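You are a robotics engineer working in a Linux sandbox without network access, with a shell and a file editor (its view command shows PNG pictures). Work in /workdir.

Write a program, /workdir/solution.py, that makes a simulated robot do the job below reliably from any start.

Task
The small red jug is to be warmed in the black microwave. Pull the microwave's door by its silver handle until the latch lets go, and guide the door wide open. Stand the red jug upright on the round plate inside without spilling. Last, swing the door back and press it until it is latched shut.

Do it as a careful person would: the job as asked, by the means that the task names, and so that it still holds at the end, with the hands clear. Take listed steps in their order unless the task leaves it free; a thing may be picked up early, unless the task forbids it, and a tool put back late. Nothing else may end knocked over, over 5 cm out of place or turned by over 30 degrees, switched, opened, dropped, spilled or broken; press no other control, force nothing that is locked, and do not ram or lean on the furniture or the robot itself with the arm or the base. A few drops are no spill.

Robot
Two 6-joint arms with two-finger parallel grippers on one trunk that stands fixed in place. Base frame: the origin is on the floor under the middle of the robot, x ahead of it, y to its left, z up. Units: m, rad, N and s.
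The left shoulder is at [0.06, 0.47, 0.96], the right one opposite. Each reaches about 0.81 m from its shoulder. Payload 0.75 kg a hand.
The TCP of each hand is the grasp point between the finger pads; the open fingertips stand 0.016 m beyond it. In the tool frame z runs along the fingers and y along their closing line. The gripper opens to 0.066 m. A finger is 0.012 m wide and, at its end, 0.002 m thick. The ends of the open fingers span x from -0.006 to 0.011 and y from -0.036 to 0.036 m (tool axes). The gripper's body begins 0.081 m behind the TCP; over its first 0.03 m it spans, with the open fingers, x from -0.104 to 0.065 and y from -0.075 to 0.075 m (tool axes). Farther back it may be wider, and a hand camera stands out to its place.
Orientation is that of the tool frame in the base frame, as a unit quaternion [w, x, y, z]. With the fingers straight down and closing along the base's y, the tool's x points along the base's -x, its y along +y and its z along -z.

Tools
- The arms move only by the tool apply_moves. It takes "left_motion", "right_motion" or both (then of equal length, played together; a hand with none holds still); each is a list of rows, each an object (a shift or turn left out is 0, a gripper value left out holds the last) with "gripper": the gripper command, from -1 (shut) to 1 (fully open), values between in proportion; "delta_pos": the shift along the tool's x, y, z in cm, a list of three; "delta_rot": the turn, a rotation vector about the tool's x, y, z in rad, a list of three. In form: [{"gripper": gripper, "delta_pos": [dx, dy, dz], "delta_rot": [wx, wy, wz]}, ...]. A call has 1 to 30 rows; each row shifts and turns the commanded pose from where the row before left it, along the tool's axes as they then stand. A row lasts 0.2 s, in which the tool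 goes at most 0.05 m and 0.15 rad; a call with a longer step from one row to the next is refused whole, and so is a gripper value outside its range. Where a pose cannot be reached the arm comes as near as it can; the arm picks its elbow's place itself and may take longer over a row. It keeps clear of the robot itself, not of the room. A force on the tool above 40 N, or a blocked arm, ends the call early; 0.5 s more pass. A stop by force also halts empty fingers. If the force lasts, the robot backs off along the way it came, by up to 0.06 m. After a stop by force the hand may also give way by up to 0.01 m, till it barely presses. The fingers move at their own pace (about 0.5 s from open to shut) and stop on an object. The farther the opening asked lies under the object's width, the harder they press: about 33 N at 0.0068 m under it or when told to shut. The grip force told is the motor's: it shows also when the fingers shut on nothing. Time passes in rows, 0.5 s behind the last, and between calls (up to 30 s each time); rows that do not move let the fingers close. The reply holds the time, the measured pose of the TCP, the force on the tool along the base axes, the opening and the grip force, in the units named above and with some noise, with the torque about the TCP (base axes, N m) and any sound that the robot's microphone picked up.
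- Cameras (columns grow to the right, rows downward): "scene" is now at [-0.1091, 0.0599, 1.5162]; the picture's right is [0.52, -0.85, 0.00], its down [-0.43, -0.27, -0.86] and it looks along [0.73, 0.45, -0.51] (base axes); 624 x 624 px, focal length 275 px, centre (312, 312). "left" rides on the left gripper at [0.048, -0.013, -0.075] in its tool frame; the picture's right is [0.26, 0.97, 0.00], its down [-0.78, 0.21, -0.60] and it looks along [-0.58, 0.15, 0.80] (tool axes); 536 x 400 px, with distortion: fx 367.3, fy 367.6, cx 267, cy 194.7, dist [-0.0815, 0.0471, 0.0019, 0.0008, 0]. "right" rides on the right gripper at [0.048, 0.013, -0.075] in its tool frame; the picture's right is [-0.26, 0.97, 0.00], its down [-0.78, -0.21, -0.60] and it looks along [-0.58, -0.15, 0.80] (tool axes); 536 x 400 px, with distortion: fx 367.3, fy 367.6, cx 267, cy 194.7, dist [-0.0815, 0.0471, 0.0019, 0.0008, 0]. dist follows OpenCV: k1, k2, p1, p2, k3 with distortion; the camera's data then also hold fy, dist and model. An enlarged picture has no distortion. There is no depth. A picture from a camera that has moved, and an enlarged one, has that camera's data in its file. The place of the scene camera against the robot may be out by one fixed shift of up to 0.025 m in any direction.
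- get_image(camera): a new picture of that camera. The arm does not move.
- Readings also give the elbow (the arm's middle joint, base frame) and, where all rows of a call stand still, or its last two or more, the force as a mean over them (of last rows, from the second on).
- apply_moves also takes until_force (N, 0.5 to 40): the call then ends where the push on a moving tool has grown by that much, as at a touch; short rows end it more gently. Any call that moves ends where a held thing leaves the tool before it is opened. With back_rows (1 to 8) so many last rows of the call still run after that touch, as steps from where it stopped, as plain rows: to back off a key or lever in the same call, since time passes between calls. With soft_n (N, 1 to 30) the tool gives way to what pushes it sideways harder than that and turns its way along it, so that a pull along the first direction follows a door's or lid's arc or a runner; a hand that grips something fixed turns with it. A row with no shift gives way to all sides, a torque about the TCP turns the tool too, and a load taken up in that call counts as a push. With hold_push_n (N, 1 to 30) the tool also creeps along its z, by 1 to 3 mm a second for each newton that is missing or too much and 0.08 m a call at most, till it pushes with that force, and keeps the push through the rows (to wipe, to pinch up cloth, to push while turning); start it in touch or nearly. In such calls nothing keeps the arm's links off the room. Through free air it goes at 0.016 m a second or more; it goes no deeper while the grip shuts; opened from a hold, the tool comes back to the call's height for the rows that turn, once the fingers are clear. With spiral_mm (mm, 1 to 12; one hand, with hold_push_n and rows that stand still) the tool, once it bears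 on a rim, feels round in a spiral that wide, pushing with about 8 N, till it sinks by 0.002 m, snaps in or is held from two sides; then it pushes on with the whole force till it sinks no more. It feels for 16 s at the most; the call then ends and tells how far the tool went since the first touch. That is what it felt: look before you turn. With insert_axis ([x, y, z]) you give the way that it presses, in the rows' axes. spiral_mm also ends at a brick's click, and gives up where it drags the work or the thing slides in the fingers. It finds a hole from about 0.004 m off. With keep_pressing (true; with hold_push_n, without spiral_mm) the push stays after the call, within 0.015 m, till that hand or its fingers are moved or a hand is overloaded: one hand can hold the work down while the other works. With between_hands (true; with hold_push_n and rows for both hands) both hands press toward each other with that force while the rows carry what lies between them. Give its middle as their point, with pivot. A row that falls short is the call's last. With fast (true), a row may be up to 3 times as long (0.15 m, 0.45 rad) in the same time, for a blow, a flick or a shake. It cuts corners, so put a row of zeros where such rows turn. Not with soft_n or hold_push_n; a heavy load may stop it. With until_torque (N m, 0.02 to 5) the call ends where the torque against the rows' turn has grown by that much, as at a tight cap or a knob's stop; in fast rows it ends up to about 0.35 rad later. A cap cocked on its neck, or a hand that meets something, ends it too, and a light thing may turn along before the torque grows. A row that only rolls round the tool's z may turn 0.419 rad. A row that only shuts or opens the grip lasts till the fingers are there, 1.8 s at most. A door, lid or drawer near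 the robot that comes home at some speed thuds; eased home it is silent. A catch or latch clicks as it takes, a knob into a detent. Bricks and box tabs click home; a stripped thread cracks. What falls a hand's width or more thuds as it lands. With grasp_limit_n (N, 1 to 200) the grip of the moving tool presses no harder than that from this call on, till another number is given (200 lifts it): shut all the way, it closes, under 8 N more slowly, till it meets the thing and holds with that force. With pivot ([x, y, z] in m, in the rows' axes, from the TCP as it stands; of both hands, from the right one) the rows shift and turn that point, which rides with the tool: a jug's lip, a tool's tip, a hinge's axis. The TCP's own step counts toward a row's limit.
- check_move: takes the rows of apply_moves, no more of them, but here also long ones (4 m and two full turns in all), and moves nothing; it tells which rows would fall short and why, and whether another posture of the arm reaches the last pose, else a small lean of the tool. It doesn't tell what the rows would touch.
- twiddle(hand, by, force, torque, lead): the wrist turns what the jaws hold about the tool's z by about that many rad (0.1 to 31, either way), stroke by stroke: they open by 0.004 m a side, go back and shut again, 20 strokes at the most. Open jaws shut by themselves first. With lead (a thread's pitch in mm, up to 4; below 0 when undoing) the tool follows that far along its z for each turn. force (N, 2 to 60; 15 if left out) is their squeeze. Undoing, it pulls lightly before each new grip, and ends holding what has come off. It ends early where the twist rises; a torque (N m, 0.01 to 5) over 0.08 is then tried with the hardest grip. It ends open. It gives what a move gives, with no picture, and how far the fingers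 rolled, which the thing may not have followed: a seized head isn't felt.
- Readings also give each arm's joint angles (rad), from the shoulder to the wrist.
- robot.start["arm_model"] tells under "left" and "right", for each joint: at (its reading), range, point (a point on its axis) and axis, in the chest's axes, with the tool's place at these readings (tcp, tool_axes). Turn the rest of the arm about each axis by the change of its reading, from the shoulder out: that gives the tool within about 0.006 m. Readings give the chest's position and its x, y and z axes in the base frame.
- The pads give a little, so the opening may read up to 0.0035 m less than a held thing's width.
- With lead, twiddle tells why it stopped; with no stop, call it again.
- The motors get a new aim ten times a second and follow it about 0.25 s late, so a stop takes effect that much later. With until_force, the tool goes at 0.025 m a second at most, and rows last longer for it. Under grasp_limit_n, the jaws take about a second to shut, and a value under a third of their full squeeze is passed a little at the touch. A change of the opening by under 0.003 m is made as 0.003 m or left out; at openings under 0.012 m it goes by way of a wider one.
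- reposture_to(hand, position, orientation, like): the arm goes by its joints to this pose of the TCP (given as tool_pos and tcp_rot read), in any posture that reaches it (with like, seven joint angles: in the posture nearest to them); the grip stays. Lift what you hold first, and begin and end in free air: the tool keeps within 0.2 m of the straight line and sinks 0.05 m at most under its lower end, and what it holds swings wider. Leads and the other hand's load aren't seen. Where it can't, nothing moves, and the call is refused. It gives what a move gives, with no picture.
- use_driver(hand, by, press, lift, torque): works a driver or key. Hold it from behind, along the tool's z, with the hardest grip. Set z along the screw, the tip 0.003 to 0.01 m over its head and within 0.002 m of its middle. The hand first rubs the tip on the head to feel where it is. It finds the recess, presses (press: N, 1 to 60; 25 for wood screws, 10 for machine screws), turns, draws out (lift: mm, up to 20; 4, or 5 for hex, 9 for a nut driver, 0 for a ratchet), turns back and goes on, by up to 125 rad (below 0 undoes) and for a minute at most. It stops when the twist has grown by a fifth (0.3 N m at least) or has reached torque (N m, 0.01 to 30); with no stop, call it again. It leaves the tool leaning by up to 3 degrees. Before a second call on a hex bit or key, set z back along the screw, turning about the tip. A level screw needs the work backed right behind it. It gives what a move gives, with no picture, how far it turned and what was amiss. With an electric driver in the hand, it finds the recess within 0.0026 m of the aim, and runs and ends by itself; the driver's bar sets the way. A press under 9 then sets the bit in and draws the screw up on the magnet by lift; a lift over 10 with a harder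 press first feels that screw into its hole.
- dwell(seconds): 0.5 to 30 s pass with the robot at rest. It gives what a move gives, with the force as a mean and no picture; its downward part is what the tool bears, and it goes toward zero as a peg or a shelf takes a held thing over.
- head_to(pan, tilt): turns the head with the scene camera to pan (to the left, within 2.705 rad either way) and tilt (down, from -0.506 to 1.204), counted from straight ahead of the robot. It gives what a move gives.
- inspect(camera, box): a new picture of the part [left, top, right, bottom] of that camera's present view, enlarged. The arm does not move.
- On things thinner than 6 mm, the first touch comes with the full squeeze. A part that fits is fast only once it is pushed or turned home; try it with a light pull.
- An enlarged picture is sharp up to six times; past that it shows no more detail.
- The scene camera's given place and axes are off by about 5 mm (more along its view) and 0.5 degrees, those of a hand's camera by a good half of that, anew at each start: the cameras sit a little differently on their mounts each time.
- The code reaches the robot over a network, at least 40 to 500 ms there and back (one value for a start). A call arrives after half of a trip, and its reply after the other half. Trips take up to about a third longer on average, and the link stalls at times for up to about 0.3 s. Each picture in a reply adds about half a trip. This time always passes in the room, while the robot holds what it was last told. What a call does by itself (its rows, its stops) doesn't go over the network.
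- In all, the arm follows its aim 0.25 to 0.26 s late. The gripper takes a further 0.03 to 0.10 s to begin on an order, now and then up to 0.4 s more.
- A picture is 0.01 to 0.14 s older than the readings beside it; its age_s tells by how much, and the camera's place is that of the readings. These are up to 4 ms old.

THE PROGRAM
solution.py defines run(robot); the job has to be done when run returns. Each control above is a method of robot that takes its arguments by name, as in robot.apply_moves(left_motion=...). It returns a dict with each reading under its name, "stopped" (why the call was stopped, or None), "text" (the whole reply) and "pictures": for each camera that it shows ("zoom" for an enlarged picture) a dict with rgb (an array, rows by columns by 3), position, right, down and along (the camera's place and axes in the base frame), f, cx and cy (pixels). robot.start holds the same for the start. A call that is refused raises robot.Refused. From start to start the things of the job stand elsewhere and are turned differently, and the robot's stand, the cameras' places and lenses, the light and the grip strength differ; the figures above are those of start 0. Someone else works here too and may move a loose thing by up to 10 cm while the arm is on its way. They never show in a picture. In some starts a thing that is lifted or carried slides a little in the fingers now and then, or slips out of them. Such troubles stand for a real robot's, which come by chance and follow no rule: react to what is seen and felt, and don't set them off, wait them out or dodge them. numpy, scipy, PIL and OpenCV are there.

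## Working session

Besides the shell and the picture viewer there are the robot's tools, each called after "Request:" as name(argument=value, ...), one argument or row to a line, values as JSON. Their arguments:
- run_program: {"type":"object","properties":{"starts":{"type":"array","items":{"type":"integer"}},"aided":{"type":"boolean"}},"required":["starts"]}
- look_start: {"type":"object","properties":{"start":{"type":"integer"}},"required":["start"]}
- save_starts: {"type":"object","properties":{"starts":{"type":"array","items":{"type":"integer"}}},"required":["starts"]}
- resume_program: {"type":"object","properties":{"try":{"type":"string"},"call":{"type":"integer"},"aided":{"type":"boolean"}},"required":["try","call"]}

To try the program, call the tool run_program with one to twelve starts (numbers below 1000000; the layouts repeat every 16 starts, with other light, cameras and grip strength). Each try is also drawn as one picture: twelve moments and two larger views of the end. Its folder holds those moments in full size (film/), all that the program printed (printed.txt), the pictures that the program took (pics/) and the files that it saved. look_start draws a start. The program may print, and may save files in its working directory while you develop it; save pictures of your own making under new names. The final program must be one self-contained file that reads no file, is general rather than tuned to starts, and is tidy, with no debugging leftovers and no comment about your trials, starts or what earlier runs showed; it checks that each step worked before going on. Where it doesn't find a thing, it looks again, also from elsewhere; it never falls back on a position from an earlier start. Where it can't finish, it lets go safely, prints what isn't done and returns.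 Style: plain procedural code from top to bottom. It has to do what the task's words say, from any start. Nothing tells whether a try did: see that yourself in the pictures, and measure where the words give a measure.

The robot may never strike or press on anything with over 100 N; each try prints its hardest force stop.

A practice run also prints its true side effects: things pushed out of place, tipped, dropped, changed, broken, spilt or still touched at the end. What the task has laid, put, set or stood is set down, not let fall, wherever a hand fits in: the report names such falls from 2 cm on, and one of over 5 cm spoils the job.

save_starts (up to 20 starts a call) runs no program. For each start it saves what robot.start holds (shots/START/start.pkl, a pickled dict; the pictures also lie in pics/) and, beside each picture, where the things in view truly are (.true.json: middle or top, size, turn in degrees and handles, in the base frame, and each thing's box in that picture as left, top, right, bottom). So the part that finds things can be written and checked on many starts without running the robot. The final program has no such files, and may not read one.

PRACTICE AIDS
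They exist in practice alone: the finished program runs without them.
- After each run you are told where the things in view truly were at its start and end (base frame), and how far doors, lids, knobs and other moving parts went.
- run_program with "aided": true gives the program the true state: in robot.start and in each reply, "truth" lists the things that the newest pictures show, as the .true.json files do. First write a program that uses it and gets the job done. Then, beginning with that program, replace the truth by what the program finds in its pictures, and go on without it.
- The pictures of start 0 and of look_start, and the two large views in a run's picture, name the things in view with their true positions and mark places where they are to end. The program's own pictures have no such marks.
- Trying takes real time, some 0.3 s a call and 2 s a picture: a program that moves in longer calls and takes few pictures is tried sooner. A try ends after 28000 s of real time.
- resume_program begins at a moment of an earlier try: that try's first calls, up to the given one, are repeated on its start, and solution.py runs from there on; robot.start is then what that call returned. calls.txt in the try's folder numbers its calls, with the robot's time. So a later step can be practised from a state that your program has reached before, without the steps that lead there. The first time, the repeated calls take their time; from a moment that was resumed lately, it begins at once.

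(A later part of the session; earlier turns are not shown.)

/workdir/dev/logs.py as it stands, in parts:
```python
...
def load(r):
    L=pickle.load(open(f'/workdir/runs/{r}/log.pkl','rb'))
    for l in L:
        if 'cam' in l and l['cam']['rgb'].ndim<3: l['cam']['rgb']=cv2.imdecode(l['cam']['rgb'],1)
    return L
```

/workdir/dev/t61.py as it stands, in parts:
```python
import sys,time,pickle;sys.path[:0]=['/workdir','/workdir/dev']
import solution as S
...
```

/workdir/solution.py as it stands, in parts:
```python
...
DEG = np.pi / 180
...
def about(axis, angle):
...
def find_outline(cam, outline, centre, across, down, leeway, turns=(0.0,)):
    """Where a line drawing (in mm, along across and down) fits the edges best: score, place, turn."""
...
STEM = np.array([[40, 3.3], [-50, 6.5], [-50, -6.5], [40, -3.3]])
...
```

Request:
run_program(
  starts=[1032,1033,1034,1035,1036,1037,1038,1039,1040,1041,1042,1043],
)

```text
start 1032: the program ran to its end; ended at 42 s after 23 calls; force stops 0; side effects: none; picture: runs/055_start1032/film.png
truly, at the start (base frame, m): microwave door middle [0.573, 0.553, 1.011], turned to 0.0 degrees (shut 0.0, open 100.0); starter culture jug middle [0.724, 0.496, 1.183], turned 109.0 degrees; microwave plate top [0.706, 0.675, 0.912], turned -45.0 degrees
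truly, at the end (base frame, m): microwave door middle [0.573, 0.553, 1.011], turned to 0.0 degrees (shut 0.0, open 100.0); starter culture jug middle [0.724, 0.496, 1.183], turned 109.0 degrees
truly, parts that move: microwave door turns from 0 (shut) to 100 (open) degrees: 0 at the start, 0 to 0 on the way, 0 at the end; microwave time dial turns from 0 (shut) to 330 (open) degrees: -0 at the start, -0 to -0 on the way, -0 at the end; microwave start button slides from 0 (shut) to 2 (open) mm: -0 at the start, -0 to -0 on the way, -0 at the end; microwave stop button slides from 0 (shut) to 2 (open) mm: -0 at the start, -0 to -0 on the way, -0 at the end; rice cooker heat dial turns from 210 (shut) to 0 (open) degrees: 210 at the start, 210 to 210 on the way, 210 at the end; microwave turntable turns from 0 (shut) to 90 (open) degrees: 0 at the start, 0 to 0 on the way, 0 at the end; first sideboard drawer slides from 0 (shut) to 320 (open) mm: 0 at the start, 0 to 0 on the way, 0 at the end
Not done: the whole job (the open door would stand between the arm and the plate).

start 1033: the program ran to its end; ended at 304 s after 167 calls; force stops 0; side effects: starter jug tipped; spilled 50 ml or g; something was spilt; picture: runs/055_start1033/film.png
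truly, at the start (base frame, m): microwave door middle [0.646, 0.436, 1.011], turned to 0.0 degrees (shut 0.0, open 100.0); starter culture jug middle [0.84, 0.246, 1.183], turned -146.0 degrees; microwave time dial middle [0.621, 0.192, 1.017], turned to -0.0 degrees (shut 0.0, open 330.0); microwave stop button middle [0.63, 0.214, 0.909], slid to -0.0 (shut 0.0, open 0.002)
truly, at the end (base frame, m): microwave door middle [0.445, 0.615, 1.011], turned to 91.9 degrees (shut 0.0, open 100.0); starter culture jug middle [0.731, 0.553, 1.169], turned -120.0 degrees; microwave plate top [0.826, 0.428, 0.912], turned -90.0 degrees; microwave time dial middle [0.621, 0.192, 1.017], turned to -0.0 degrees (shut 0.0, open 330.0)
truly, parts that move: microwave door turns from 0 (shut) to 100 (open) degrees: 0 at the start, 0 to 91.9 on the way, 91.9 at the end; microwave time dial turns from 0 (shut) to 330 (open) degrees: -0 at the start, -0 to -0 on the way, -0 at the end; microwave stop button slides from 0 (shut) to 2 (open) mm: -0 at the start, -0 to -0 on the way, -0 at the end; microwave start button slides from 0 (shut) to 2 (open) mm: -0 at the start, -0 to -0 on the way, -0 at the end; rice cooker heat dial turns from 210 (shut) to 0 (open) degrees: 210 at the start, 210 to 210 on the way, 210 at the end; microwave turntable turns from 0 (shut) to 90 (open) degrees: 0 at the start, 0 to 0 on the way, 0 at the end; second sideboard drawer slides from 0 (shut) to 320 (open) mm: 0 at the start, 0 to 0 on the way, 0 at the end; first sideboard drawer slides from 0 (shut) to 320 (open) mm: 0 at the start, 0 to 240.5 on the way, 0.6 at the end
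Not done: standing the jug on the plate and latching the door (the jug wasn't seen by both cameras).

start 1034: the program ran to its end; ended at 366 s after 195 calls; force stops 0; side effects: none; picture: runs/055_start1034/film.png
truly, at the start (base frame, m): microwave door middle [0.646, 0.536, 1.011], turned to 0.0 degrees (shut 0.0, open 100.0); starter culture jug middle [0.842, 0.296, 1.183], turned 49.0 degrees
truly, at the end (base frame, m): microwave door middle [0.646, 0.536, 1.011], turned to -0.0 degrees (shut 0.0, open 100.0); starter culture jug middle [0.799, 0.502, 0.945], turned -96.0 degrees; microwave time dial middle [0.621, 0.292, 1.017], turned to -0.0 degrees (shut 0.0, open 330.0)
truly, parts that move: microwave door turns from 0 (shut) to 100 (open) degrees: 0 at the start, 0 to 91.8 on the way, -0 at the end; microwave time dial turns from 0 (shut) to 330 (open) degrees: -0 at the start, -0 to -0 on the way, -0 at the end; microwave start button slides from 0 (shut) to 2 (open) mm: -0 at the start, -0 to -0 on the way, -0 at the end; microwave stop button slides from 0 (shut) to 2 (open) mm: -0 at the start, -0 to -0 on the way, -0 at the end; rice cooker heat dial turns from 210 (shut) to 0 (open) degrees: 210 at the start, 210 to 210 on the way, 210 at the end; microwave turntable turns from 0 (shut) to 90 (open) degrees: 0 at the start, -0.1 to 0.1 on the way, -0.1 at the end; second sideboard drawer slides from 0 (shut) to 320 (open) mm: 0 at the start, 0 to 0 on the way, 0 at the end; first sideboard drawer slides from 0 (shut) to 320 (open) mm: 0 at the start, 0 to 238.9 on the way, 0 at the end

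start 1035: the program ran to its end; ended at 392 s after 196 calls; force stops 1, the hardest at 40 N; side effects: none; picture: runs/055_start1035/film.png
truly, at the start (base frame, m): microwave door middle [0.646, 0.536, 1.011], turned to 0.0 degrees (shut 0.0, open 100.0); starter culture jug middle [0.788, 0.308, 1.183], turned 134.0 degrees; microwave time dial middle [0.621, 0.292, 1.017], turned to -0.0 degrees (shut 0.0, open 330.0); microwave stop button middle [0.63, 0.314, 0.909], slid to -0.0 (shut 0.0, open 0.002); microwave start button middle [0.63, 0.27, 0.909], slid to -0.0 (shut 0.0, open 0.002)
truly, at the end (base frame, m): microwave door middle [0.646, 0.536, 1.011], turned to -0.0 degrees (shut 0.0, open 100.0); starter culture jug middle [0.802, 0.543, 0.945], turned 55.0 degrees; microwave time dial middle [0.621, 0.292, 1.017], turned to -0.0 degrees (shut 0.0, open 330.0)
truly, parts that move: microwave door turns from 0 (shut) to 100 (open) degrees: 0 at the start, 0 to 91.9 on the way, -0 at the end; microwave time dial turns from 0 (shut) to 330 (open) degrees: -0 at the start, -0 to -0 on the way, -0 at the end; microwave stop button slides from 0 (shut) to 2 (open) mm: -0 at the start, -0 to -0 on the way, -0 at the end; microwave start button slides from 0 (shut) to 2 (open) mm: -0 at the start, -0 to -0 on the way, -0 at the end; microwave turntable turns from 0 (shut) to 90 (open) degrees: 0 at the start, 0 to 0 on the way, 0 at the end; rice cooker heat dial turns from 210 (shut) to 0 (open) degrees: 210 at the start, 210 to 210 on the way, 210 at the end; second sideboard drawer slides from 0 (shut) to 320 (open) mm: 0 at the start, 0 to 0 on the way, 0 at the end; first sideboard drawer slides from 0 (shut) to 320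 (open) mm: 0 at the start, 0 to 239 on the way, -0 at the end

start 1036: the program ran to its end; ended at 437 s after 216 calls; force stops 0; side effects: none; picture: runs/055_start1036/film.png
truly, at the start (base frame, m): microwave door middle [0.646, 0.436, 1.011], turned to 0.0 degrees (shut 0.0, open 100.0); starter culture jug middle [0.861, 0.221, 1.183], turned -124.0 degrees; microwave plate top [0.826, 0.428, 0.912], turned -90.0 degrees; microwave time dial middle [0.621, 0.192, 1.017], turned to -0.0 degrees (shut 0.0, open 330.0); microwave stop button middle [0.63, 0.214, 0.909], slid to -0.0 (shut 0.0, open 0.002); microwave start button middle [0.63, 0.17, 0.909], slid to -0.0 (shut 0.0, open 0.002)
truly, at the end (base frame, m): microwave door middle [0.646, 0.436, 1.011], turned to 0.0 degrees (shut 0.0, open 100.0); starter culture jug middle [0.795, 0.411, 0.945], turned -86.0 degrees
truly, parts that move: microwave door turns from 0 (shut) to 100 (open) degrees: 0 at the start, 0 to 92.2 on the way, 0 at the end; microwave time dial turns from 0 (shut) to 330 (open) degrees: -0 at the start, -0 to -0 on the way, -0 at the end; microwave stop button slides from 0 (shut) to 2 (open) mm: -0 at the start, -0 to -0 on the way, -0 at the end; microwave start button slides from 0 (shut) to 2 (open) mm: -0 at the start, -0 to -0 on the way, -0 at the end; rice cooker heat dial turns from 210 (shut) to 0 (open) degrees: 210 at the start, 210 to 210 on the way, 210 at the end; microwave turntable turns from 0 (shut) to 90 (open) degrees: 0 at the start, 0 to 0 on the way, 0 at the end; second sideboard drawer slides from 0 (shut) to 320 (open) mm: 0 at the start, 0 to 0 on the way, 0 at the end; first sideboard drawer slides from 0 (shut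) to 320 (open) mm: 0 at the start, 0 to 238.3 on the way, 0.6 at the end

start 1037: the program ran to its end; ended at 261 s after 156 calls; force stops 1, the hardest at 40 N; side effects: none; picture: runs/055_start1037/film.png
truly, at the start (base frame, m): microwave door middle [0.646, 0.436, 1.011], turned to 0.0 degrees (shut 0.0, open 100.0); starter culture jug middle [0.707, 0.237, 1.183], turned 122.0 degrees; microwave time dial middle [0.621, 0.192, 1.017], turned to -0.0 degrees (shut 0.0, open 330.0)
truly, at the end (base frame, m): microwave door middle [0.646, 0.436, 1.011], turned to -0.0 degrees (shut 0.0, open 100.0); starter culture jug middle [0.798, 0.448, 0.945], turned 82.0 degrees; microwave time dial middle [0.621, 0.192, 1.017], turned to -0.0 degrees (shut 0.0, open 330.0)
truly, parts that move: microwave door turns from 0 (shut) to 100 (open) degrees: 0 at the start, 0 to 90.6 on the way, -0 at the end; microwave time dial turns from 0 (shut) to 330 (open) degrees: -0 at the start, -0 to -0 on the way, -0 at the end; microwave start button slides from 0 (shut) to 2 (open) mm: -0 at the start, -0 to -0 on the way, -0 at the end; microwave stop button slides from 0 (shut) to 2 (open) mm: -0 at the start, -0 to -0 on the way, -0 at the end; rice cooker heat dial turns from 210 (shut) to 0 (open) degrees: 210 at the start, 210 to 210 on the way, 210 at the end; microwave turntable turns from 0 (shut) to 90 (open) degrees: 0 at the start, 0 to 0.1 on the way, 0.1 at the end; second sideboard drawer slides from 0 (shut) to 320 (open) mm: 0 at the start, 0 to 0 on the way, 0 at the end; first sideboard drawer slides from 0 (shut) to 320 (open) mm: 0 at the start, 0 to 0 on the way, 0 at the end

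start 1038: the program ran to its end; ended at 356 s after 194 calls; force stops 1, the hardest at 40 N; side effects: none; picture: runs/055_start1038/film.png
truly, at the start (base frame, m): microwave door middle [0.646, 0.536, 1.011], turned to 0.0 degrees (shut 0.0, open 100.0); starter culture jug middle [0.866, 0.293, 1.183], turned 50.0 degrees; microwave plate top [0.826, 0.528, 0.912], turned -90.0 degrees; microwave time dial middle [0.621, 0.292, 1.017], turned to -0.0 degrees (shut 0.0, open 330.0); microwave stop button middle [0.63, 0.314, 0.909], slid to -0.0 (shut 0.0, open 0.002)
truly, at the end (base frame, m): microwave door middle [0.646, 0.536, 1.011], turned to -0.0 degrees (shut 0.0, open 100.0); starter culture jug middle [0.794, 0.508, 0.945], turned -66.0 degrees; microwave time dial middle [0.621, 0.292, 1.017], turned to -0.0 degrees (shut 0.0, open 330.0)
truly, parts that move: microwave door turns from 0 (shut) to 100 (open) degrees: 0 at the start, 0 to 91.8 on the way, -0 at the end; microwave time dial turns from 0 (shut) to 330 (open) degrees: -0 at the start, -0 to -0 on the way, -0 at the end; microwave stop button slides from 0 (shut) to 2 (open) mm: -0 at the start, -0 to -0 on the way, -0 at the end; microwave start button slides from 0 (shut) to 2 (open) mm: -0 at the start, -0 to -0 on the way, -0 at the end; microwave turntable turns from 0 (shut) to 90 (open) degrees: 0 at the start, 0 to 0 on the way, -0 at the end; rice cooker heat dial turns from 210 (shut) to 0 (open) degrees: 210 at the start, 210 to 210 on the way, 210 at the end; second sideboard drawer slides from 0 (shut) to 320 (open) mm: 0 at the start, 0 to 0 on the way, 0 at the end; first sideboard drawer slides from 0 (shut) to 320 (open) mm: 0 at the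 start, 0 to 235.7 on the way, -0 at the end

start 1039: the program ran to its end; ended at 170 s after 84 calls; force stops 0; side effects: none; picture: runs/055_start1039/film.png
truly, at the start (base frame, m): microwave door middle [0.482, -0.431, 1.011], turned to 0.0 degrees (shut 0.0, open 100.0); starter culture jug middle [0.425, -0.621, 1.183], turned 41.0 degrees; microwave time dial middle [0.291, -0.586, 1.017], turned to -0.0 degrees (shut 0.0, open 330.0); microwave stop button middle [0.313, -0.577, 0.909], slid to -0.0 (shut 0.0, open 0.002); microwave start button middle [0.282, -0.608, 0.909], slid to -0.0 (shut 0.0, open 0.002); microwave turntable middle [0.604, -0.565, 0.908], turned to 0.0 degrees (shut 0.0, open 90.0)
truly, at the end (base frame, m): microwave door middle [0.482, -0.431, 1.011], turned to -0.0 degrees (shut 0.0, open 100.0); starter culture jug middle [0.619, -0.499, 0.945], turned 77.0 degrees; microwave plate top [0.604, -0.565, 0.912], turned -135.0 degrees; microwave time dial middle [0.291, -0.586, 1.017], turned to -0.0 degrees (shut 0.0, open 330.0); microwave stop button middle [0.313, -0.577, 0.909], slid to -0.0 (shut 0.0, open 0.002); microwave start button middle [0.282, -0.608, 0.909], slid to -0.0 (shut 0.0, open 0.002)
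truly, parts that move: microwave door turns from 0 (shut) to 100 (open) degrees: 0 at the start, 0 to 82.3 on the way, -0 at the end; microwave time dial turns from 0 (shut) to 330 (open) degrees: -0 at the start, -0 to -0 on the way, -0 at the end; microwave stop button slides from 0 (shut) to 2 (open) mm: -0 at the start, -0 to -0 on the way, -0 at the end; microwave start button slides from 0 (shut) to 2 (open) mm: -0 at the start, -0 to -0 on the way, -0 at the end; microwave turntable turns from 0 (shut) to 90 (open) degrees: 0 at the start, -0.3 to 0 on the way, -0.3 at the end; rice cooker heat dial turns from 210 (shut) to 0 (open) degrees: 210 at the start, 210 to 210 on the way, 210 at the end; first sideboard drawer slides from 0 (shut) to 320 (open) mm: 0 at the start, 0 to 0 on the way, 0 at the end

start 1040: the program ran to its end; ended at 369 s after 194 calls; force stops 1, the hardest at 40 N; side effects: none; picture: runs/055_start1040/film.png
truly, at the start (base frame, m): microwave door middle [0.646, 0.436, 1.011], turned to 0.0 degrees (shut 0.0, open 100.0); starter culture jug middle [0.81, 0.18, 1.183], turned 38.0 degrees; microwave time dial middle [0.621, 0.192, 1.017], turned to -0.0 degrees (shut 0.0, open 330.0); microwave stop button middle [0.63, 0.214, 0.909], slid to -0.0 (shut 0.0, open 0.002); microwave start button middle [0.63, 0.17, 0.909], slid to -0.0 (shut 0.0, open 0.002)
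truly, at the end (base frame, m): microwave door middle [0.646, 0.436, 1.011], turned to -0.0 degrees (shut 0.0, open 100.0); starter culture jug middle [0.793, 0.414, 0.945], turned -93.0 degrees; microwave time dial middle [0.621, 0.192, 1.017], turned to -0.0 degrees (shut 0.0, open 330.0)
truly, parts that move: microwave door turns from 0 (shut) to 100 (open) degrees: 0 at the start, 0 to 92.8 on the way, -0 at the end; microwave time dial turns from 0 (shut) to 330 (open) degrees: -0 at the start, -0 to -0 on the way, -0 at the end; microwave stop button slides from 0 (shut) to 2 (open) mm: -0 at the start, -0 to -0 on the way, -0 at the end; microwave start button slides from 0 (shut) to 2 (open) mm: -0 at the start, -0 to -0 on the way, -0 at the end; microwave turntable turns from 0 (shut) to 90 (open) degrees: 0 at the start, 0 to 0 on the way, -0 at the end; rice cooker heat dial turns from 210 (shut) to 0 (open) degrees: 210 at the start, 210 to 210 on the way, 210 at the end; second sideboard drawer slides from 0 (shut) to 320 (open) mm: 0 at the start, 0 to 0 on the way, 0 at the end; first sideboard drawer slides from 0 (shut) to 320 (open) mm: 0 at the start, 0 to 238.9 on the way, -0 at the end

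start 1041: the program ran to its end; ended at 376 s after 200 calls; force stops 0; side effects: none; picture: runs/055_start1041/film.png
truly, at the start (base frame, m): microwave door middle [0.646, 0.536, 1.011], turned to 0.0 degrees (shut 0.0, open 100.0); starter culture jug middle [0.854, 0.368, 1.183], turned -21.0 degrees; microwave time dial middle [0.621, 0.292, 1.017], turned to -0.0 degrees (shut 0.0, open 330.0); microwave stop button middle [0.63, 0.314, 0.909], slid to -0.0 (shut 0.0, open 0.002); microwave start button middle [0.63, 0.27, 0.909], slid to -0.0 (shut 0.0, open 0.002)
truly, at the end (base frame, m): microwave door middle [0.646, 0.536, 1.011], turned to -0.0 degrees (shut 0.0, open 100.0); starter culture jug middle [0.799, 0.508, 0.945], turned -79.0 degrees; microwave time dial middle [0.621, 0.292, 1.017], turned to -0.0 degrees (shut 0.0, open 330.0)
truly, parts that move: microwave door turns from 0 (shut) to 100 (open) degrees: 0 at the start, 0 to 91.5 on the way, -0 at the end; microwave time dial turns from 0 (shut) to 330 (open) degrees: -0 at the start, -0 to -0 on the way, -0 at the end; microwave stop button slides from 0 (shut) to 2 (open) mm: -0 at the start, -0 to -0 on the way, -0 at the end; microwave start button slides from 0 (shut) to 2 (open) mm: -0 at the start, -0 to -0 on the way, -0 at the end; microwave turntable turns from 0 (shut) to 90 (open) degrees: 0 at the start, 0 to 0.1 on the way, -0 at the end; rice cooker heat dial turns from 210 (shut) to 0 (open) degrees: 210 at the start, 210 to 210 on the way, 210 at the end; second sideboard drawer slides from 0 (shut) to 320 (open) mm: 0 at the start, 0 to 0 on the way, 0 at the end; first sideboard drawer slides from 0 (shut) to 320 (open) mm: 0 at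 the start, 0 to 237.6 on the way, -0 at the end

start 1042: the program ran to its end; ended at 389 s after 206 calls; force stops 0; side effects: none; picture: runs/055_start1042/film.png
truly, at the start (base frame, m): microwave door middle [0.646, 0.436, 1.011], turned to 0.0 degrees (shut 0.0, open 100.0); starter culture jug middle [0.798, 0.177, 1.183], turned 144.0 degrees; microwave time dial middle [0.621, 0.192, 1.017], turned to -0.0 degrees (shut 0.0, open 330.0); microwave stop button middle [0.63, 0.214, 0.909], slid to -0.0 (shut 0.0, open 0.002); microwave start button middle [0.63, 0.17, 0.909], slid to -0.0 (shut 0.0, open 0.002)
truly, at the end (base frame, m): microwave door middle [0.646, 0.436, 1.011], turned to -0.0 degrees (shut 0.0, open 100.0); starter culture jug middle [0.795, 0.41, 0.945], turned -77.0 degrees; microwave time dial middle [0.621, 0.192, 1.017], turned to -0.0 degrees (shut 0.0, open 330.0)
truly, parts that move: microwave door turns from 0 (shut) to 100 (open) degrees: 0 at the start, 0 to 92.1 on the way, -0 at the end; microwave time dial turns from 0 (shut) to 330 (open) degrees: -0 at the start, -0 to -0 on the way, -0 at the end; microwave stop button slides from 0 (shut) to 2 (open) mm: -0 at the start, -0 to -0 on the way, -0 at the end; microwave start button slides from 0 (shut) to 2 (open) mm: -0 at the start, -0 to -0 on the way, -0 at the end; rice cooker heat dial turns from 210 (shut) to 0 (open) degrees: 210 at the start, 210 to 210 on the way, 210 at the end; microwave turntable turns from 0 (shut) to 90 (open) degrees: 0 at the start, 0 to 0 on the way, 0 at the end; second sideboard drawer slides from 0 (shut) to 320 (open) mm: 0 at the start, 0 to 0 on the way, 0 at the end; first sideboard drawer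 slides from 0 (shut) to 320 (open) mm: 0 at the start, 0 to 240.3 on the way, 0.1 at the end

start 1043: the program ran to its end; ended at 425 s after 193 calls; force stops 1, the hardest at 40 N; side effects: none; picture: runs/055_start1043/film.png
truly, at the start (base frame, m): microwave door middle [0.646, 0.536, 1.011], turned to 0.0 degrees (shut 0.0, open 100.0); starter culture jug middle [0.818, 0.277, 1.183], turned -17.0 degrees; microwave time dial middle [0.621, 0.292, 1.017], turned to -0.0 degrees (shut 0.0, open 330.0); microwave stop button middle [0.63, 0.314, 0.909], slid to -0.0 (shut 0.0, open 0.002); microwave start button middle [0.63, 0.27, 0.909], slid to -0.0 (shut 0.0, open 0.002)
truly, at the end (base frame, m): microwave door middle [0.646, 0.536, 1.011], turned to -0.0 degrees (shut 0.0, open 100.0); starter culture jug middle [0.8, 0.504, 0.945], turned -89.0 degrees; microwave time dial middle [0.621, 0.292, 1.017], turned to -0.0 degrees (shut 0.0, open 330.0)
truly, parts that move: microwave door turns from 0 (shut) to 100 (open) degrees: 0 at the start, 0 to 92.2 on the way, -0 at the end; microwave time dial turns from 0 (shut) to 330 (open) degrees: -0 at the start, -0 to -0 on the way, -0 at the end; microwave stop button slides from 0 (shut) to 2 (open) mm: -0 at the start, -0 to -0 on the way, -0 at the end; microwave start button slides from 0 (shut) to 2 (open) mm: -0 at the start, -0 to -0 on the way, -0 at the end; microwave turntable turns from 0 (shut) to 90 (open) degrees: 0 at the start, 0 to 0 on the way, 0 at the end; rice cooker heat dial turns from 210 (shut) to 0 (open) degrees: 210 at the start, 210 to 210 on the way, 210 at the end; second sideboard drawer slides from 0 (shut) to 320 (open) mm: 0 at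 the start, 0 to 0 on the way, 0 at the end; first sideboard drawer slides from 0 (shut) to 320 (open) mm: 0 at the start, 0 to 238.1 on the way, -0 at the end
```

```bash
cd /workdir; cmp solution.py dev/sol_055.py && echo same; ls runs/055_start1033/pics | grep png | tr '\n' ' '; awk '$1>85{printf "%s:%s:%s ", $1,$2,substr($4,1,5)}' runs/055_start1033/calls.txt; ls runs/055_start1033/film
```

```text
same
000_left.png 000_right.png 000_scene.png 007_scene.png 008_zoom.png 012_left.png 014_left.png 016_left.png 019_left.png 021_left.png 024_left.png 026_left.png 046_zoom.png 047_zoom.png 051_left.png 052_zoom.png 075_zoom.png 077_left.png 115_left.png 116_zoom.png 120_left.png 133_left.png 134_zoom.png 137_left.png 145_left.png 146_zoom.png 160_zoom.png 162_left.png 163_zoom.png 166_zoom.png 168_left.png 169_zoom.png 171_zoom.png 173_left.png 174_zoom.png 176_zoom.png 178_left.png 181_left.png 182_zoom.png 86:147.4:apply 87:148.4:apply 88:149.3:apply 89:150.1:apply 90:151.4:apply 91:152.4:apply 92:157.5:apply 93:158.3:apply 94:158.5:get_i 95:159.1:inspe 96:162.2:apply 97:163.8:apply 98:165.0:apply 99:165.2:get_i 100:169.9:apply 101:170.9:apply 102:171.9:apply 103:178.6:apply 104:185.2:apply 105:187.8:apply 106:194.5:apply 107:195.6:apply 108:198.0:apply 109:198.2:get_i 110:198.8:inspe 111:201.6:apply 112:203.1:apply 113:203.2:get_i 114:207.7:apply 115:214.3:apply 116:220.0:apply 117:226.4:apply 118:228.9:apply 119:229.1:get_i 120:229.7:inspe 121:231.6:apply 122:235.8:apply 123:242.4:apply 124:246.7:apply 125:247.5:apply 126:248.3:apply 127:249.2:apply 128:250.0:apply 129:250.9:apply 130:251.9:apply 131:254.9:apply 132:255.1:inspe 133:259.3:apply 134:259.5:get_i 135:259.7:inspe 136:261.8:apply 137:261.9:inspe 138:264.1:apply 139:264.3:get_i 140:264.5:inspe 141:266.8:apply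 142:266.9:inspe 143:269.2:apply 144:269.3:get_i 145:269.5:inspe 146:271.8:apply 147:271.9:inspe 148:274.1:apply 149:274.2:get_i 150:278.4:apply 151:278.6:get_i 152:279.2:inspe 153:280.9:apply 154:283.0:apply 155:284.0:apply 156:284.9:apply 157:286.9:apply 158:288.4:apply 159:289.8:apply 160:291.3:apply 161:292.9:apply 162:294.4:apply 163:295.9:apply 164:296.9:apply 165:298.3:apply 166:300.7:apply 167:304.2:apply 00_0s.png
01_17s.png
02_40s.png
03_60s.png
04_81s.png
05_98s.png
06_118s.png
07_146s.png
08_185s.png
09_220s.png
10_262s.png
11_304s.png
```

View /workdir/runs/055_start1033/film.png

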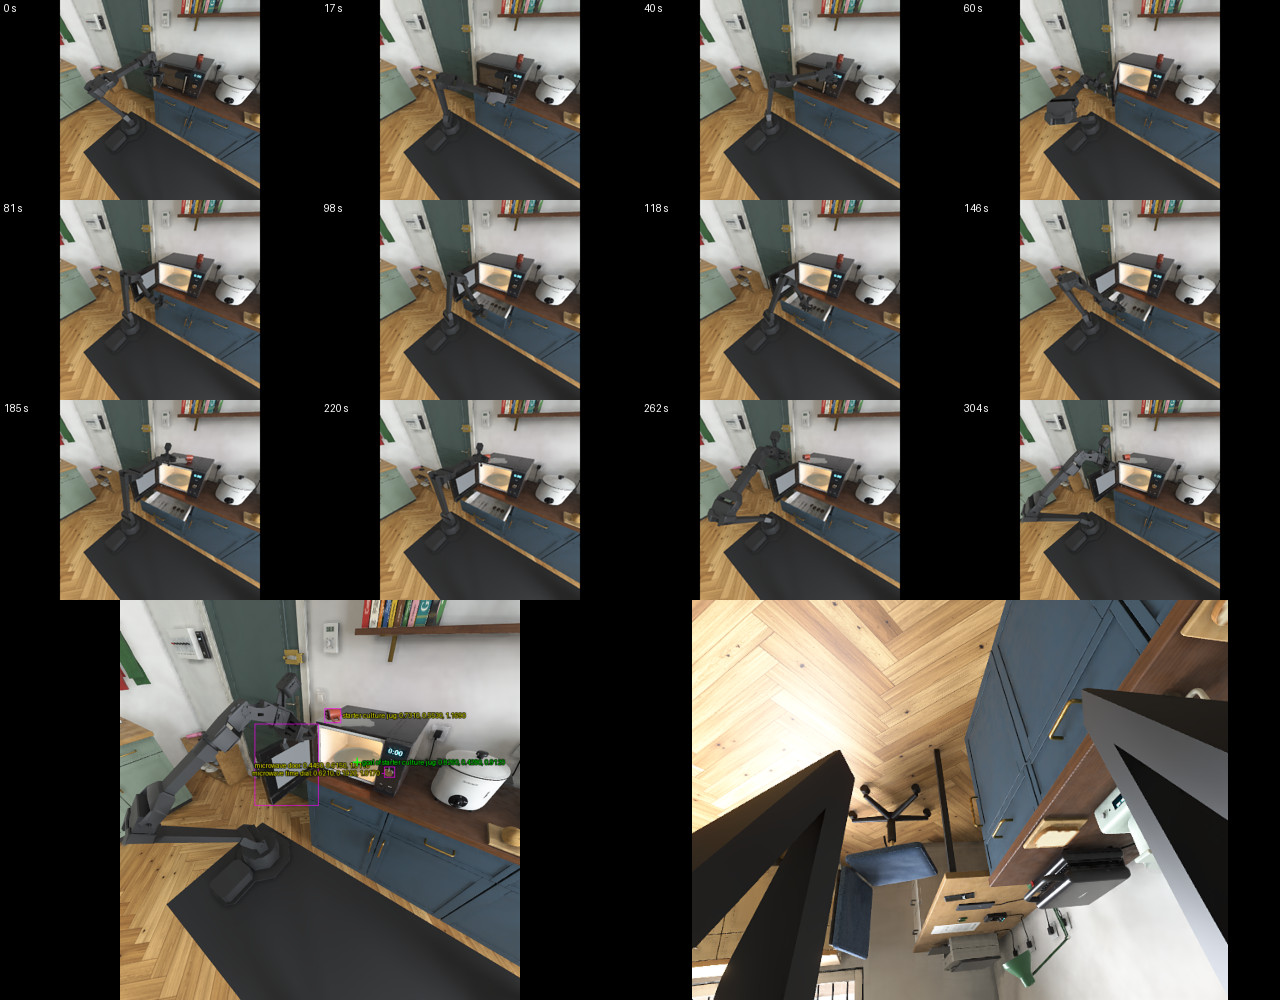

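```bash
cd /workdir; python3 - <<'E'
import cv2,numpy as np
R='runs/055_start1033/'
def f(p,crop=None):
    im=cv2.imread(R+p)
    if crop: im=im[crop[1]:crop[3],crop[0]:crop[2]]
    return cv2.putText(cv2.resize(im,(520,400),interpolation=cv2.INTER_CUBIC),p,(5,20),0,.6,(0,255,255),2)
h=cv2.imread(R+'film/08_185s.png').shape;print(h)
ims=[f('pics/115_left.png'),f('pics/116_zoom.png'),f('pics/120_left.png'),f('film/08_185s.png',(290,120,470,260)),f('pics/133_left.png'),f('pics/134_zoom.png')]
cv2.imwrite('m.png',np.vstack([np.hstack(ims[:3]),np.hstack(ims[3:])]))
E
grep -hE "^[0-9]+ (armed|stroke|swept|jug )" runs/046_start137/trace.txt runs/046_start169/trace.txt runs/046_start153/trace.txt | cut -c1-120 | head -40; awk '$1>76 && $1<96{printf "%s:%s:%s ", $1,$2,substr($4,1,5)}' runs/055_start1033/calls.txt
```

```text
(400, 640, 3)
61 jug [ 0.2221 -0.3679  1.15  ] True
138 armed (0.0122, 33.1) 0.8219898 7.923
138 jug [ 0.2221 -0.3679  1.15  ] True
138 stroke 9.077 0.05692 0.8258 0.8318 0.6775 1 22.96 0.05148 0.01198
167 swept (0.0122, 32.9) [ 0.0024 -0.0042 -0.0036]
176 armed (0.0122, 33.2) 0.8026281 7.816
176 jug [ 0.1125 -0.0728  1.15  ] True
176 stroke 9.184 0.05682 0.6914 0.6974 0.6574 -1 -5.974 0.0487 0
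192 swept (0.0122, 32.9) [ 0.0018 -0.0006 -0.002 ]
202 armed (0.0122, 32.6) 0.80742747 8.379
202 jug [ 0.0955 -0.1459  1.15  ] True
229 jug [ 0.0955 -0.1459  1.15  ] True
262 jug [ 0.0697 -0.1412  1.15  ] True
67 jug [ 0.2224 -0.3681  1.15  ] True
150 armed (0.0122, 31.3) 0.7927581 10.32
150 jug [ 0.2224 -0.3681  1.15  ] True
150 stroke 9 0.06024 0.8255 0.8315 0.6792 1 22.94 0.0515 0.01339
183 swept (0.0122, 30.7) [ 0.0007 -0.0032  0.0025]
193 armed (0.0122, 31.0) 0.79010546 10.28
193 jug [ 0.1138 -0.0742  1.15  ] True
193 stroke 9 0.06013 0.692 0.698 0.658 -1 -5.969 0.04879 0
213 swept (0.0122, 31.4) [-0.0023  0.0007 -0.0021]
224 armed (0.0122, 30.6) 0.7731055 15.8
224 jug [ 0.0937 -0.1438  1.15  ] True
254 jug [ 0.0937 -0.1438  1.15  ] True
290 jug [ 0.0714 -0.1372  1.15  ] True
64 jug [ 0.2251 -0.3673  1.15  ] True
147 armed (0.0126, 32.9) 0.60684055 17.52
147 jug [ 0.2251 -0.3673  1.15  ] True
147 stroke 9 0.07956 0.8274 0.8248 0.6901 1 22.62 0.05143 0.02569
176 swept (0.0126, 32.3) [ 0.0003 -0.0002  0.0009]
186 armed (0.0123, 32.9) 0.733509 17.4
186 jug [ 0.1297 -0.0705  1.15  ] True
186 stroke 9 0.07926 0.7076 0.7136 0.6593 -1 -7.999 0.04866 0
197 armed (0.0123, 33.4) 0.6047397 17.13
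197 jug [ 0.1297 -0.0705  1.15  ] True
197 stroke 9 0.07855 0.7076 0.7136 0.6593 -1 -7.999 0.04866 0
208 armed (0.012, 33.0) 0.68469626 17.32
208 jug [ 0.1297 -0.0705  1.15  ] True
208 stroke 9 0.07905 0.7076 0.7136 0.6593 -1 -7.999 0.04866 0
77:133.5:apply 78:134.7:apply 79:135.6:apply 80:136.6:apply 81:138.8:apply 82:142.5:apply 83:144.7:apply 84:145.5:apply 85:146.4:apply 86:147.4:apply 87:148.4:apply 88:149.3:apply 89:150.1:apply 90:151.4:apply 91:152.4:apply 92:157.5:apply 93:158.3:apply 94:158.5:get_i 95:159.1:inspe 
```

View /workdir/m.png

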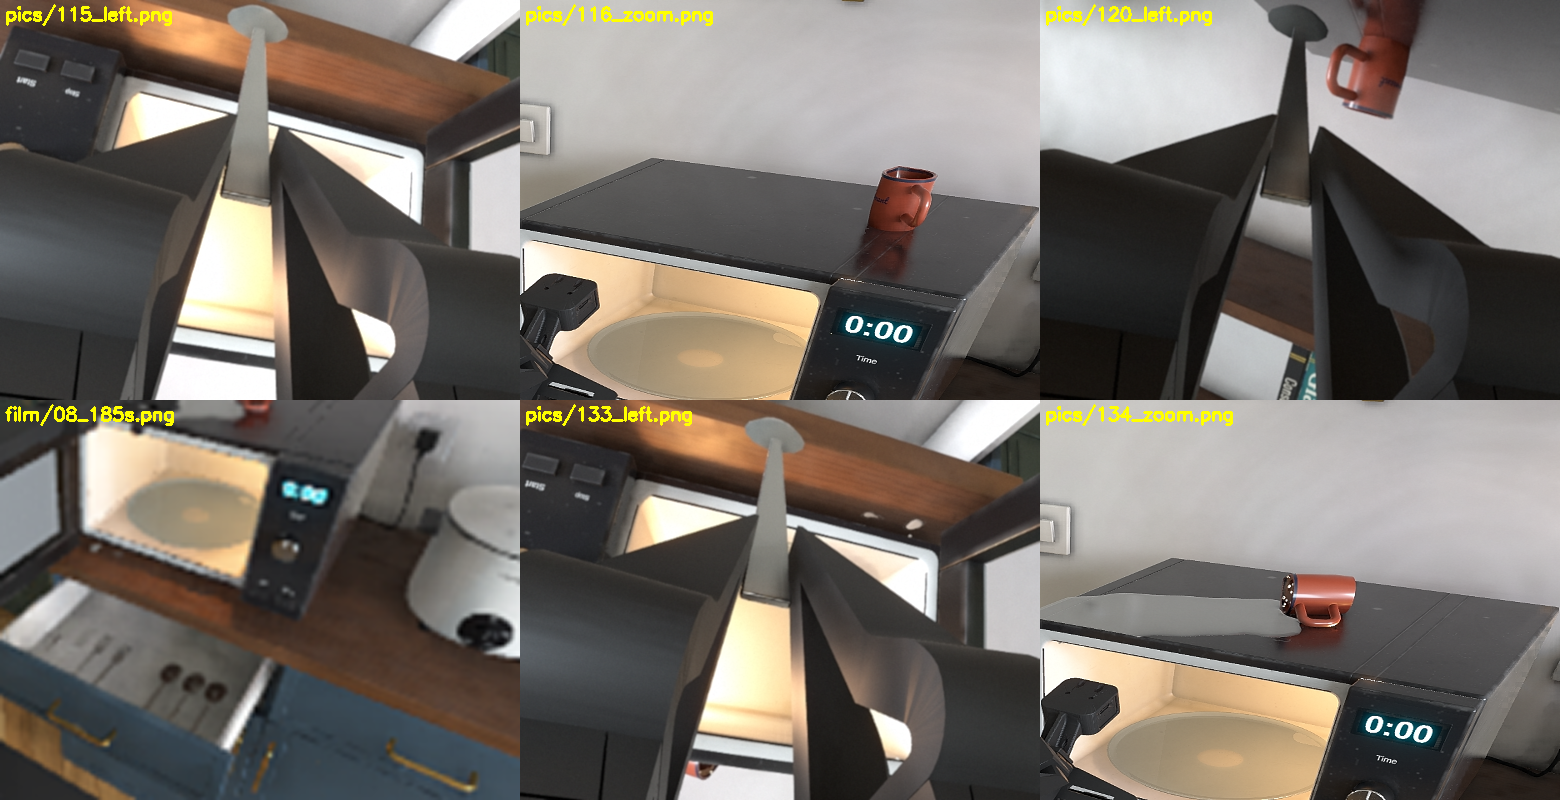

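```bash
cd /workdir; cat > dev/t62.py <<'E'
import sys,json,glob,pickle,os;sys.path[:0]=['/workdir','/workdir/dev']
from solution import *
st=pickle.load(open('runs/049_start130/state_open.pkl','rb'));mount=st['mount']
def droop(path):
    j=json.load(open(path.replace('.png','.json')))
    cam={**mount,**{k:j[k] for k in ('f','cx','cy','fy','dist')},'rgb':cv2.imread(path)[...,::-1].copy()}
    droops=np.arange(-10,21,2)*DEG
    scores = np.array([find_outline(cam, STEM, 0.005 * Z + 0.032 * along, along, Y, (12, 6), np.arange(-4, 5) * DEG)[0]
                       for along in (about('y', droop)[:, 2] for droop in droops)])
    d = np.average(droops, weights=np.maximum(scores - scores.max() + 0.05, 0.0)) - 2 * DEG
    return d/DEG,scores.max()
for r in sorted(glob.glob('runs/05[45]_start*')):
    P=sorted(glob.glob(r+'/pics/*.png'))
    out=[]
    for a,b in zip(P,P[1:]):
        if a.endswith('left.png') and b.endswith('zoom.png') and int(os.path.basename(a)[:3])+1==int(os.path.basename(b)[:3]) and int(os.path.basename(a)[:3])>85:
            d,s=droop(a)
            if s>.55: out.append('%s %.1f (%.2f)'%(os.path.basename(a)[:3],d,s))
    print(r[5:],out)
E
time python3 dev/t62.py
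```

```text
054_start1020 ['103 8.6 (0.82)', '117 8.1 (0.82)', '132 3.6 (0.81)']
054_start1021 []
054_start1022 ['099 9.8 (0.83)', '118 17.1 (0.79)']
054_start1023 []
054_start1024 ['177 -4.8 (0.55)']
054_start1025 ['099 8.0 (0.81)', '113 10.7 (0.80)', '189 -5.9 (0.60)']
054_start1026 ['179 6.6 (0.79)', '194 12.1 (0.81)']
054_start1027 ['101 12.6 (0.81)', '115 16.7 (0.84)', '188 -0.0 (0.56)']
054_start1028 []
054_start1029 ['108 8.8 (0.83)', '125 15.4 (0.82)', '216 -4.3 (0.59)']
054_start1030 ['115 1.7 (0.78)', '127 2.3 (0.78)']
054_start1031 ['100 3.6 (0.76)', '116 4.4 (0.78)', '168 -5.3 (0.57)']
055_start1032 []
055_start1033 ['115 2.8 (0.80)', '133 -0.9 (0.77)', '145 -0.7 (0.75)']
055_start1034 ['101 7.5 (0.82)', '116 12.0 (0.85)', '192 -3.3 (0.58)']
055_start1035 ['102 9.2 (0.79)']
055_start1036 ['106 10.2 (0.82)', '121 13.4 (0.83)', '137 17.3 (0.82)']
055_start1037 []
055_start1038 ['099 7.8 (0.81)', '114 11.6 (0.81)']
055_start1039 []
055_start1040 ['099 5.1 (0.79)', '117 4.9 (0.79)', '193 -3.0 (0.57)']
055_start1041 ['104 6.2 (0.79)', '122 4.9 (0.76)']
055_start1042 ['107 5.4 (0.78)', '124 6.4 (0.79)']
055_start1043 ['101 7.4 (0.81)', '115 6.3 (0.81)']
real	0m32.911s
user	0m30.344s
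sys	0m2.520s
```

```bash
cd /workdir; cmp solution.py dev/sol_055.py && echo same; wc solution.py; ls; ls dev dev/src
```

```text
same
 1504  9215 69551 solution.py
__pycache__
b.sh
dev
final.sh
m.png
m1.png
mk.sh
mont.py
pics
rs.sh
runs
shots
solution.py
start0
dev:
ana.py
calib.pkl
e1.py
e2.py
e3.py
e4.py
e5.py
e6.py
e7.py
e8.py
ed.py
ends.pkl
fj.py
jugdata.py
jugpics.pkl
jugs.pkl
lib.py
lib2.py
lib3.py
logs.py
marks.py
mock.py
mv.py
none.py
obs.pkl
show.py
sol_027.py
sol_043.py
sol_054.py
sol_055.py
src
src_024
src_026
src_027
src_036
src_040
src_041
src_042
src_043
src_046
src_054
src_055
stands.py
t1.py
t10.py
t11.py
t12.py
t13.py
t14.py
t15.py
t16.py
t17.py
t18.py
t19.py
t2.py
t20.py
t21.py
t22.py
t23.py
t24.py
t25.py
t26.py
t27.py
t28.py
t29.py
t3.py
t30.py
t31.py
t32.py
t33.py
t34.py
t35.py
t36.py
t37.py
t38.py
t39.py
t4.py
t40.py
t41.py
t42.py
t43.py
t44.py
t45.py
t46.py
t47.py
t48.py
t5.py
t50.py
t51.py
t52.py
t53.py
t54.py
t55.py
t56.py
t57.py
t58.py
t59.py
t6.py
t60.py
t61.py
t62.py
t7.py
t8.py
t9.py
vis.py

dev/src:
a_head.py
b_arm.py
c_room.py
d_move.py
e10.py
e11.py
e12.py
e13.py
e14.py
e15.py
e16.py
e17.py
e18.py
e19.py
e20.py
e21.py
e9.py
e_see.py
f_oven.py
g_door.py
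h_findjug.py
i_carry.py
j_drawer.py
k_spoon.py
m_run.py
r1.py
r2.py
r3.py
r4.py
r5.py
x_log.py
y_state.py
```

```bash
cd /workdir; ls runs | tail -50; for d in runs/*1008* runs/*1022* runs/*1027* runs/*1017*; do echo == $d; ls $d; ls $d/pics | tail -12; tail -8 $d/printed.txt; done
```

```text
043_start1018
043_start1019
044_start121
045_start121
046_start128
046_start130
046_start133
046_start134
046_start135
046_start137
046_start143
046_start153
046_start156
046_start169
047_start143
048_start137
049_start130
049_start143
049_start146
049_start153
049_start159
049_start85
050_start153
051_start153
052_start153
053_start153
054_start1020
054_start1021
054_start1022
054_start1023
054_start1024
054_start1025
054_start1026
054_start1027
054_start1028
054_start1029
054_start1030
054_start1031
055_start1032
055_start1033
055_start1034
055_start1035
055_start1036
055_start1037
055_start1038
055_start1039
055_start1040
055_start1041
055_start1042
055_start1043
== runs/043_start1008
calls.txt
film
film.png
pics
printed.txt
solution.py
157_left.json
157_left.png
160_left.json
160_left.png
163_left.json
163_left.png
183_left.json
183_left.png
187_left.json
187_left.png
188_zoom.json
188_zoom.png
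== runs/054_start1022
calls.txt
film
film.png
pics
printed.txt
solution.py
165_left.json
165_left.png
168_left.json
168_left.png
190_left.json
190_left.png
193_left.json
193_left.png
194_zoom.json
194_zoom.png
214_zoom.json
214_zoom.png
== runs/054_start1027
calls.txt
film
film.png
pics
printed.txt
solution.py
156_left.json
156_left.png
161_left.json
161_left.png
184_left.json
184_left.png
188_left.json
188_left.png
189_zoom.json
189_zoom.png
210_zoom.json
210_zoom.png
== runs/043_start1017
calls.txt
film
film.png
pics
printed.txt
solution.py
275_left.json
275_left.png
279_left.json
279_left.png
281_left.json
281_left.png
300_left.json
300_left.png
303_left.json
303_left.png
304_zoom.json
304_zoom.png
Not done: putting a spoon back (it isn't seen in its place in the drawer).
```

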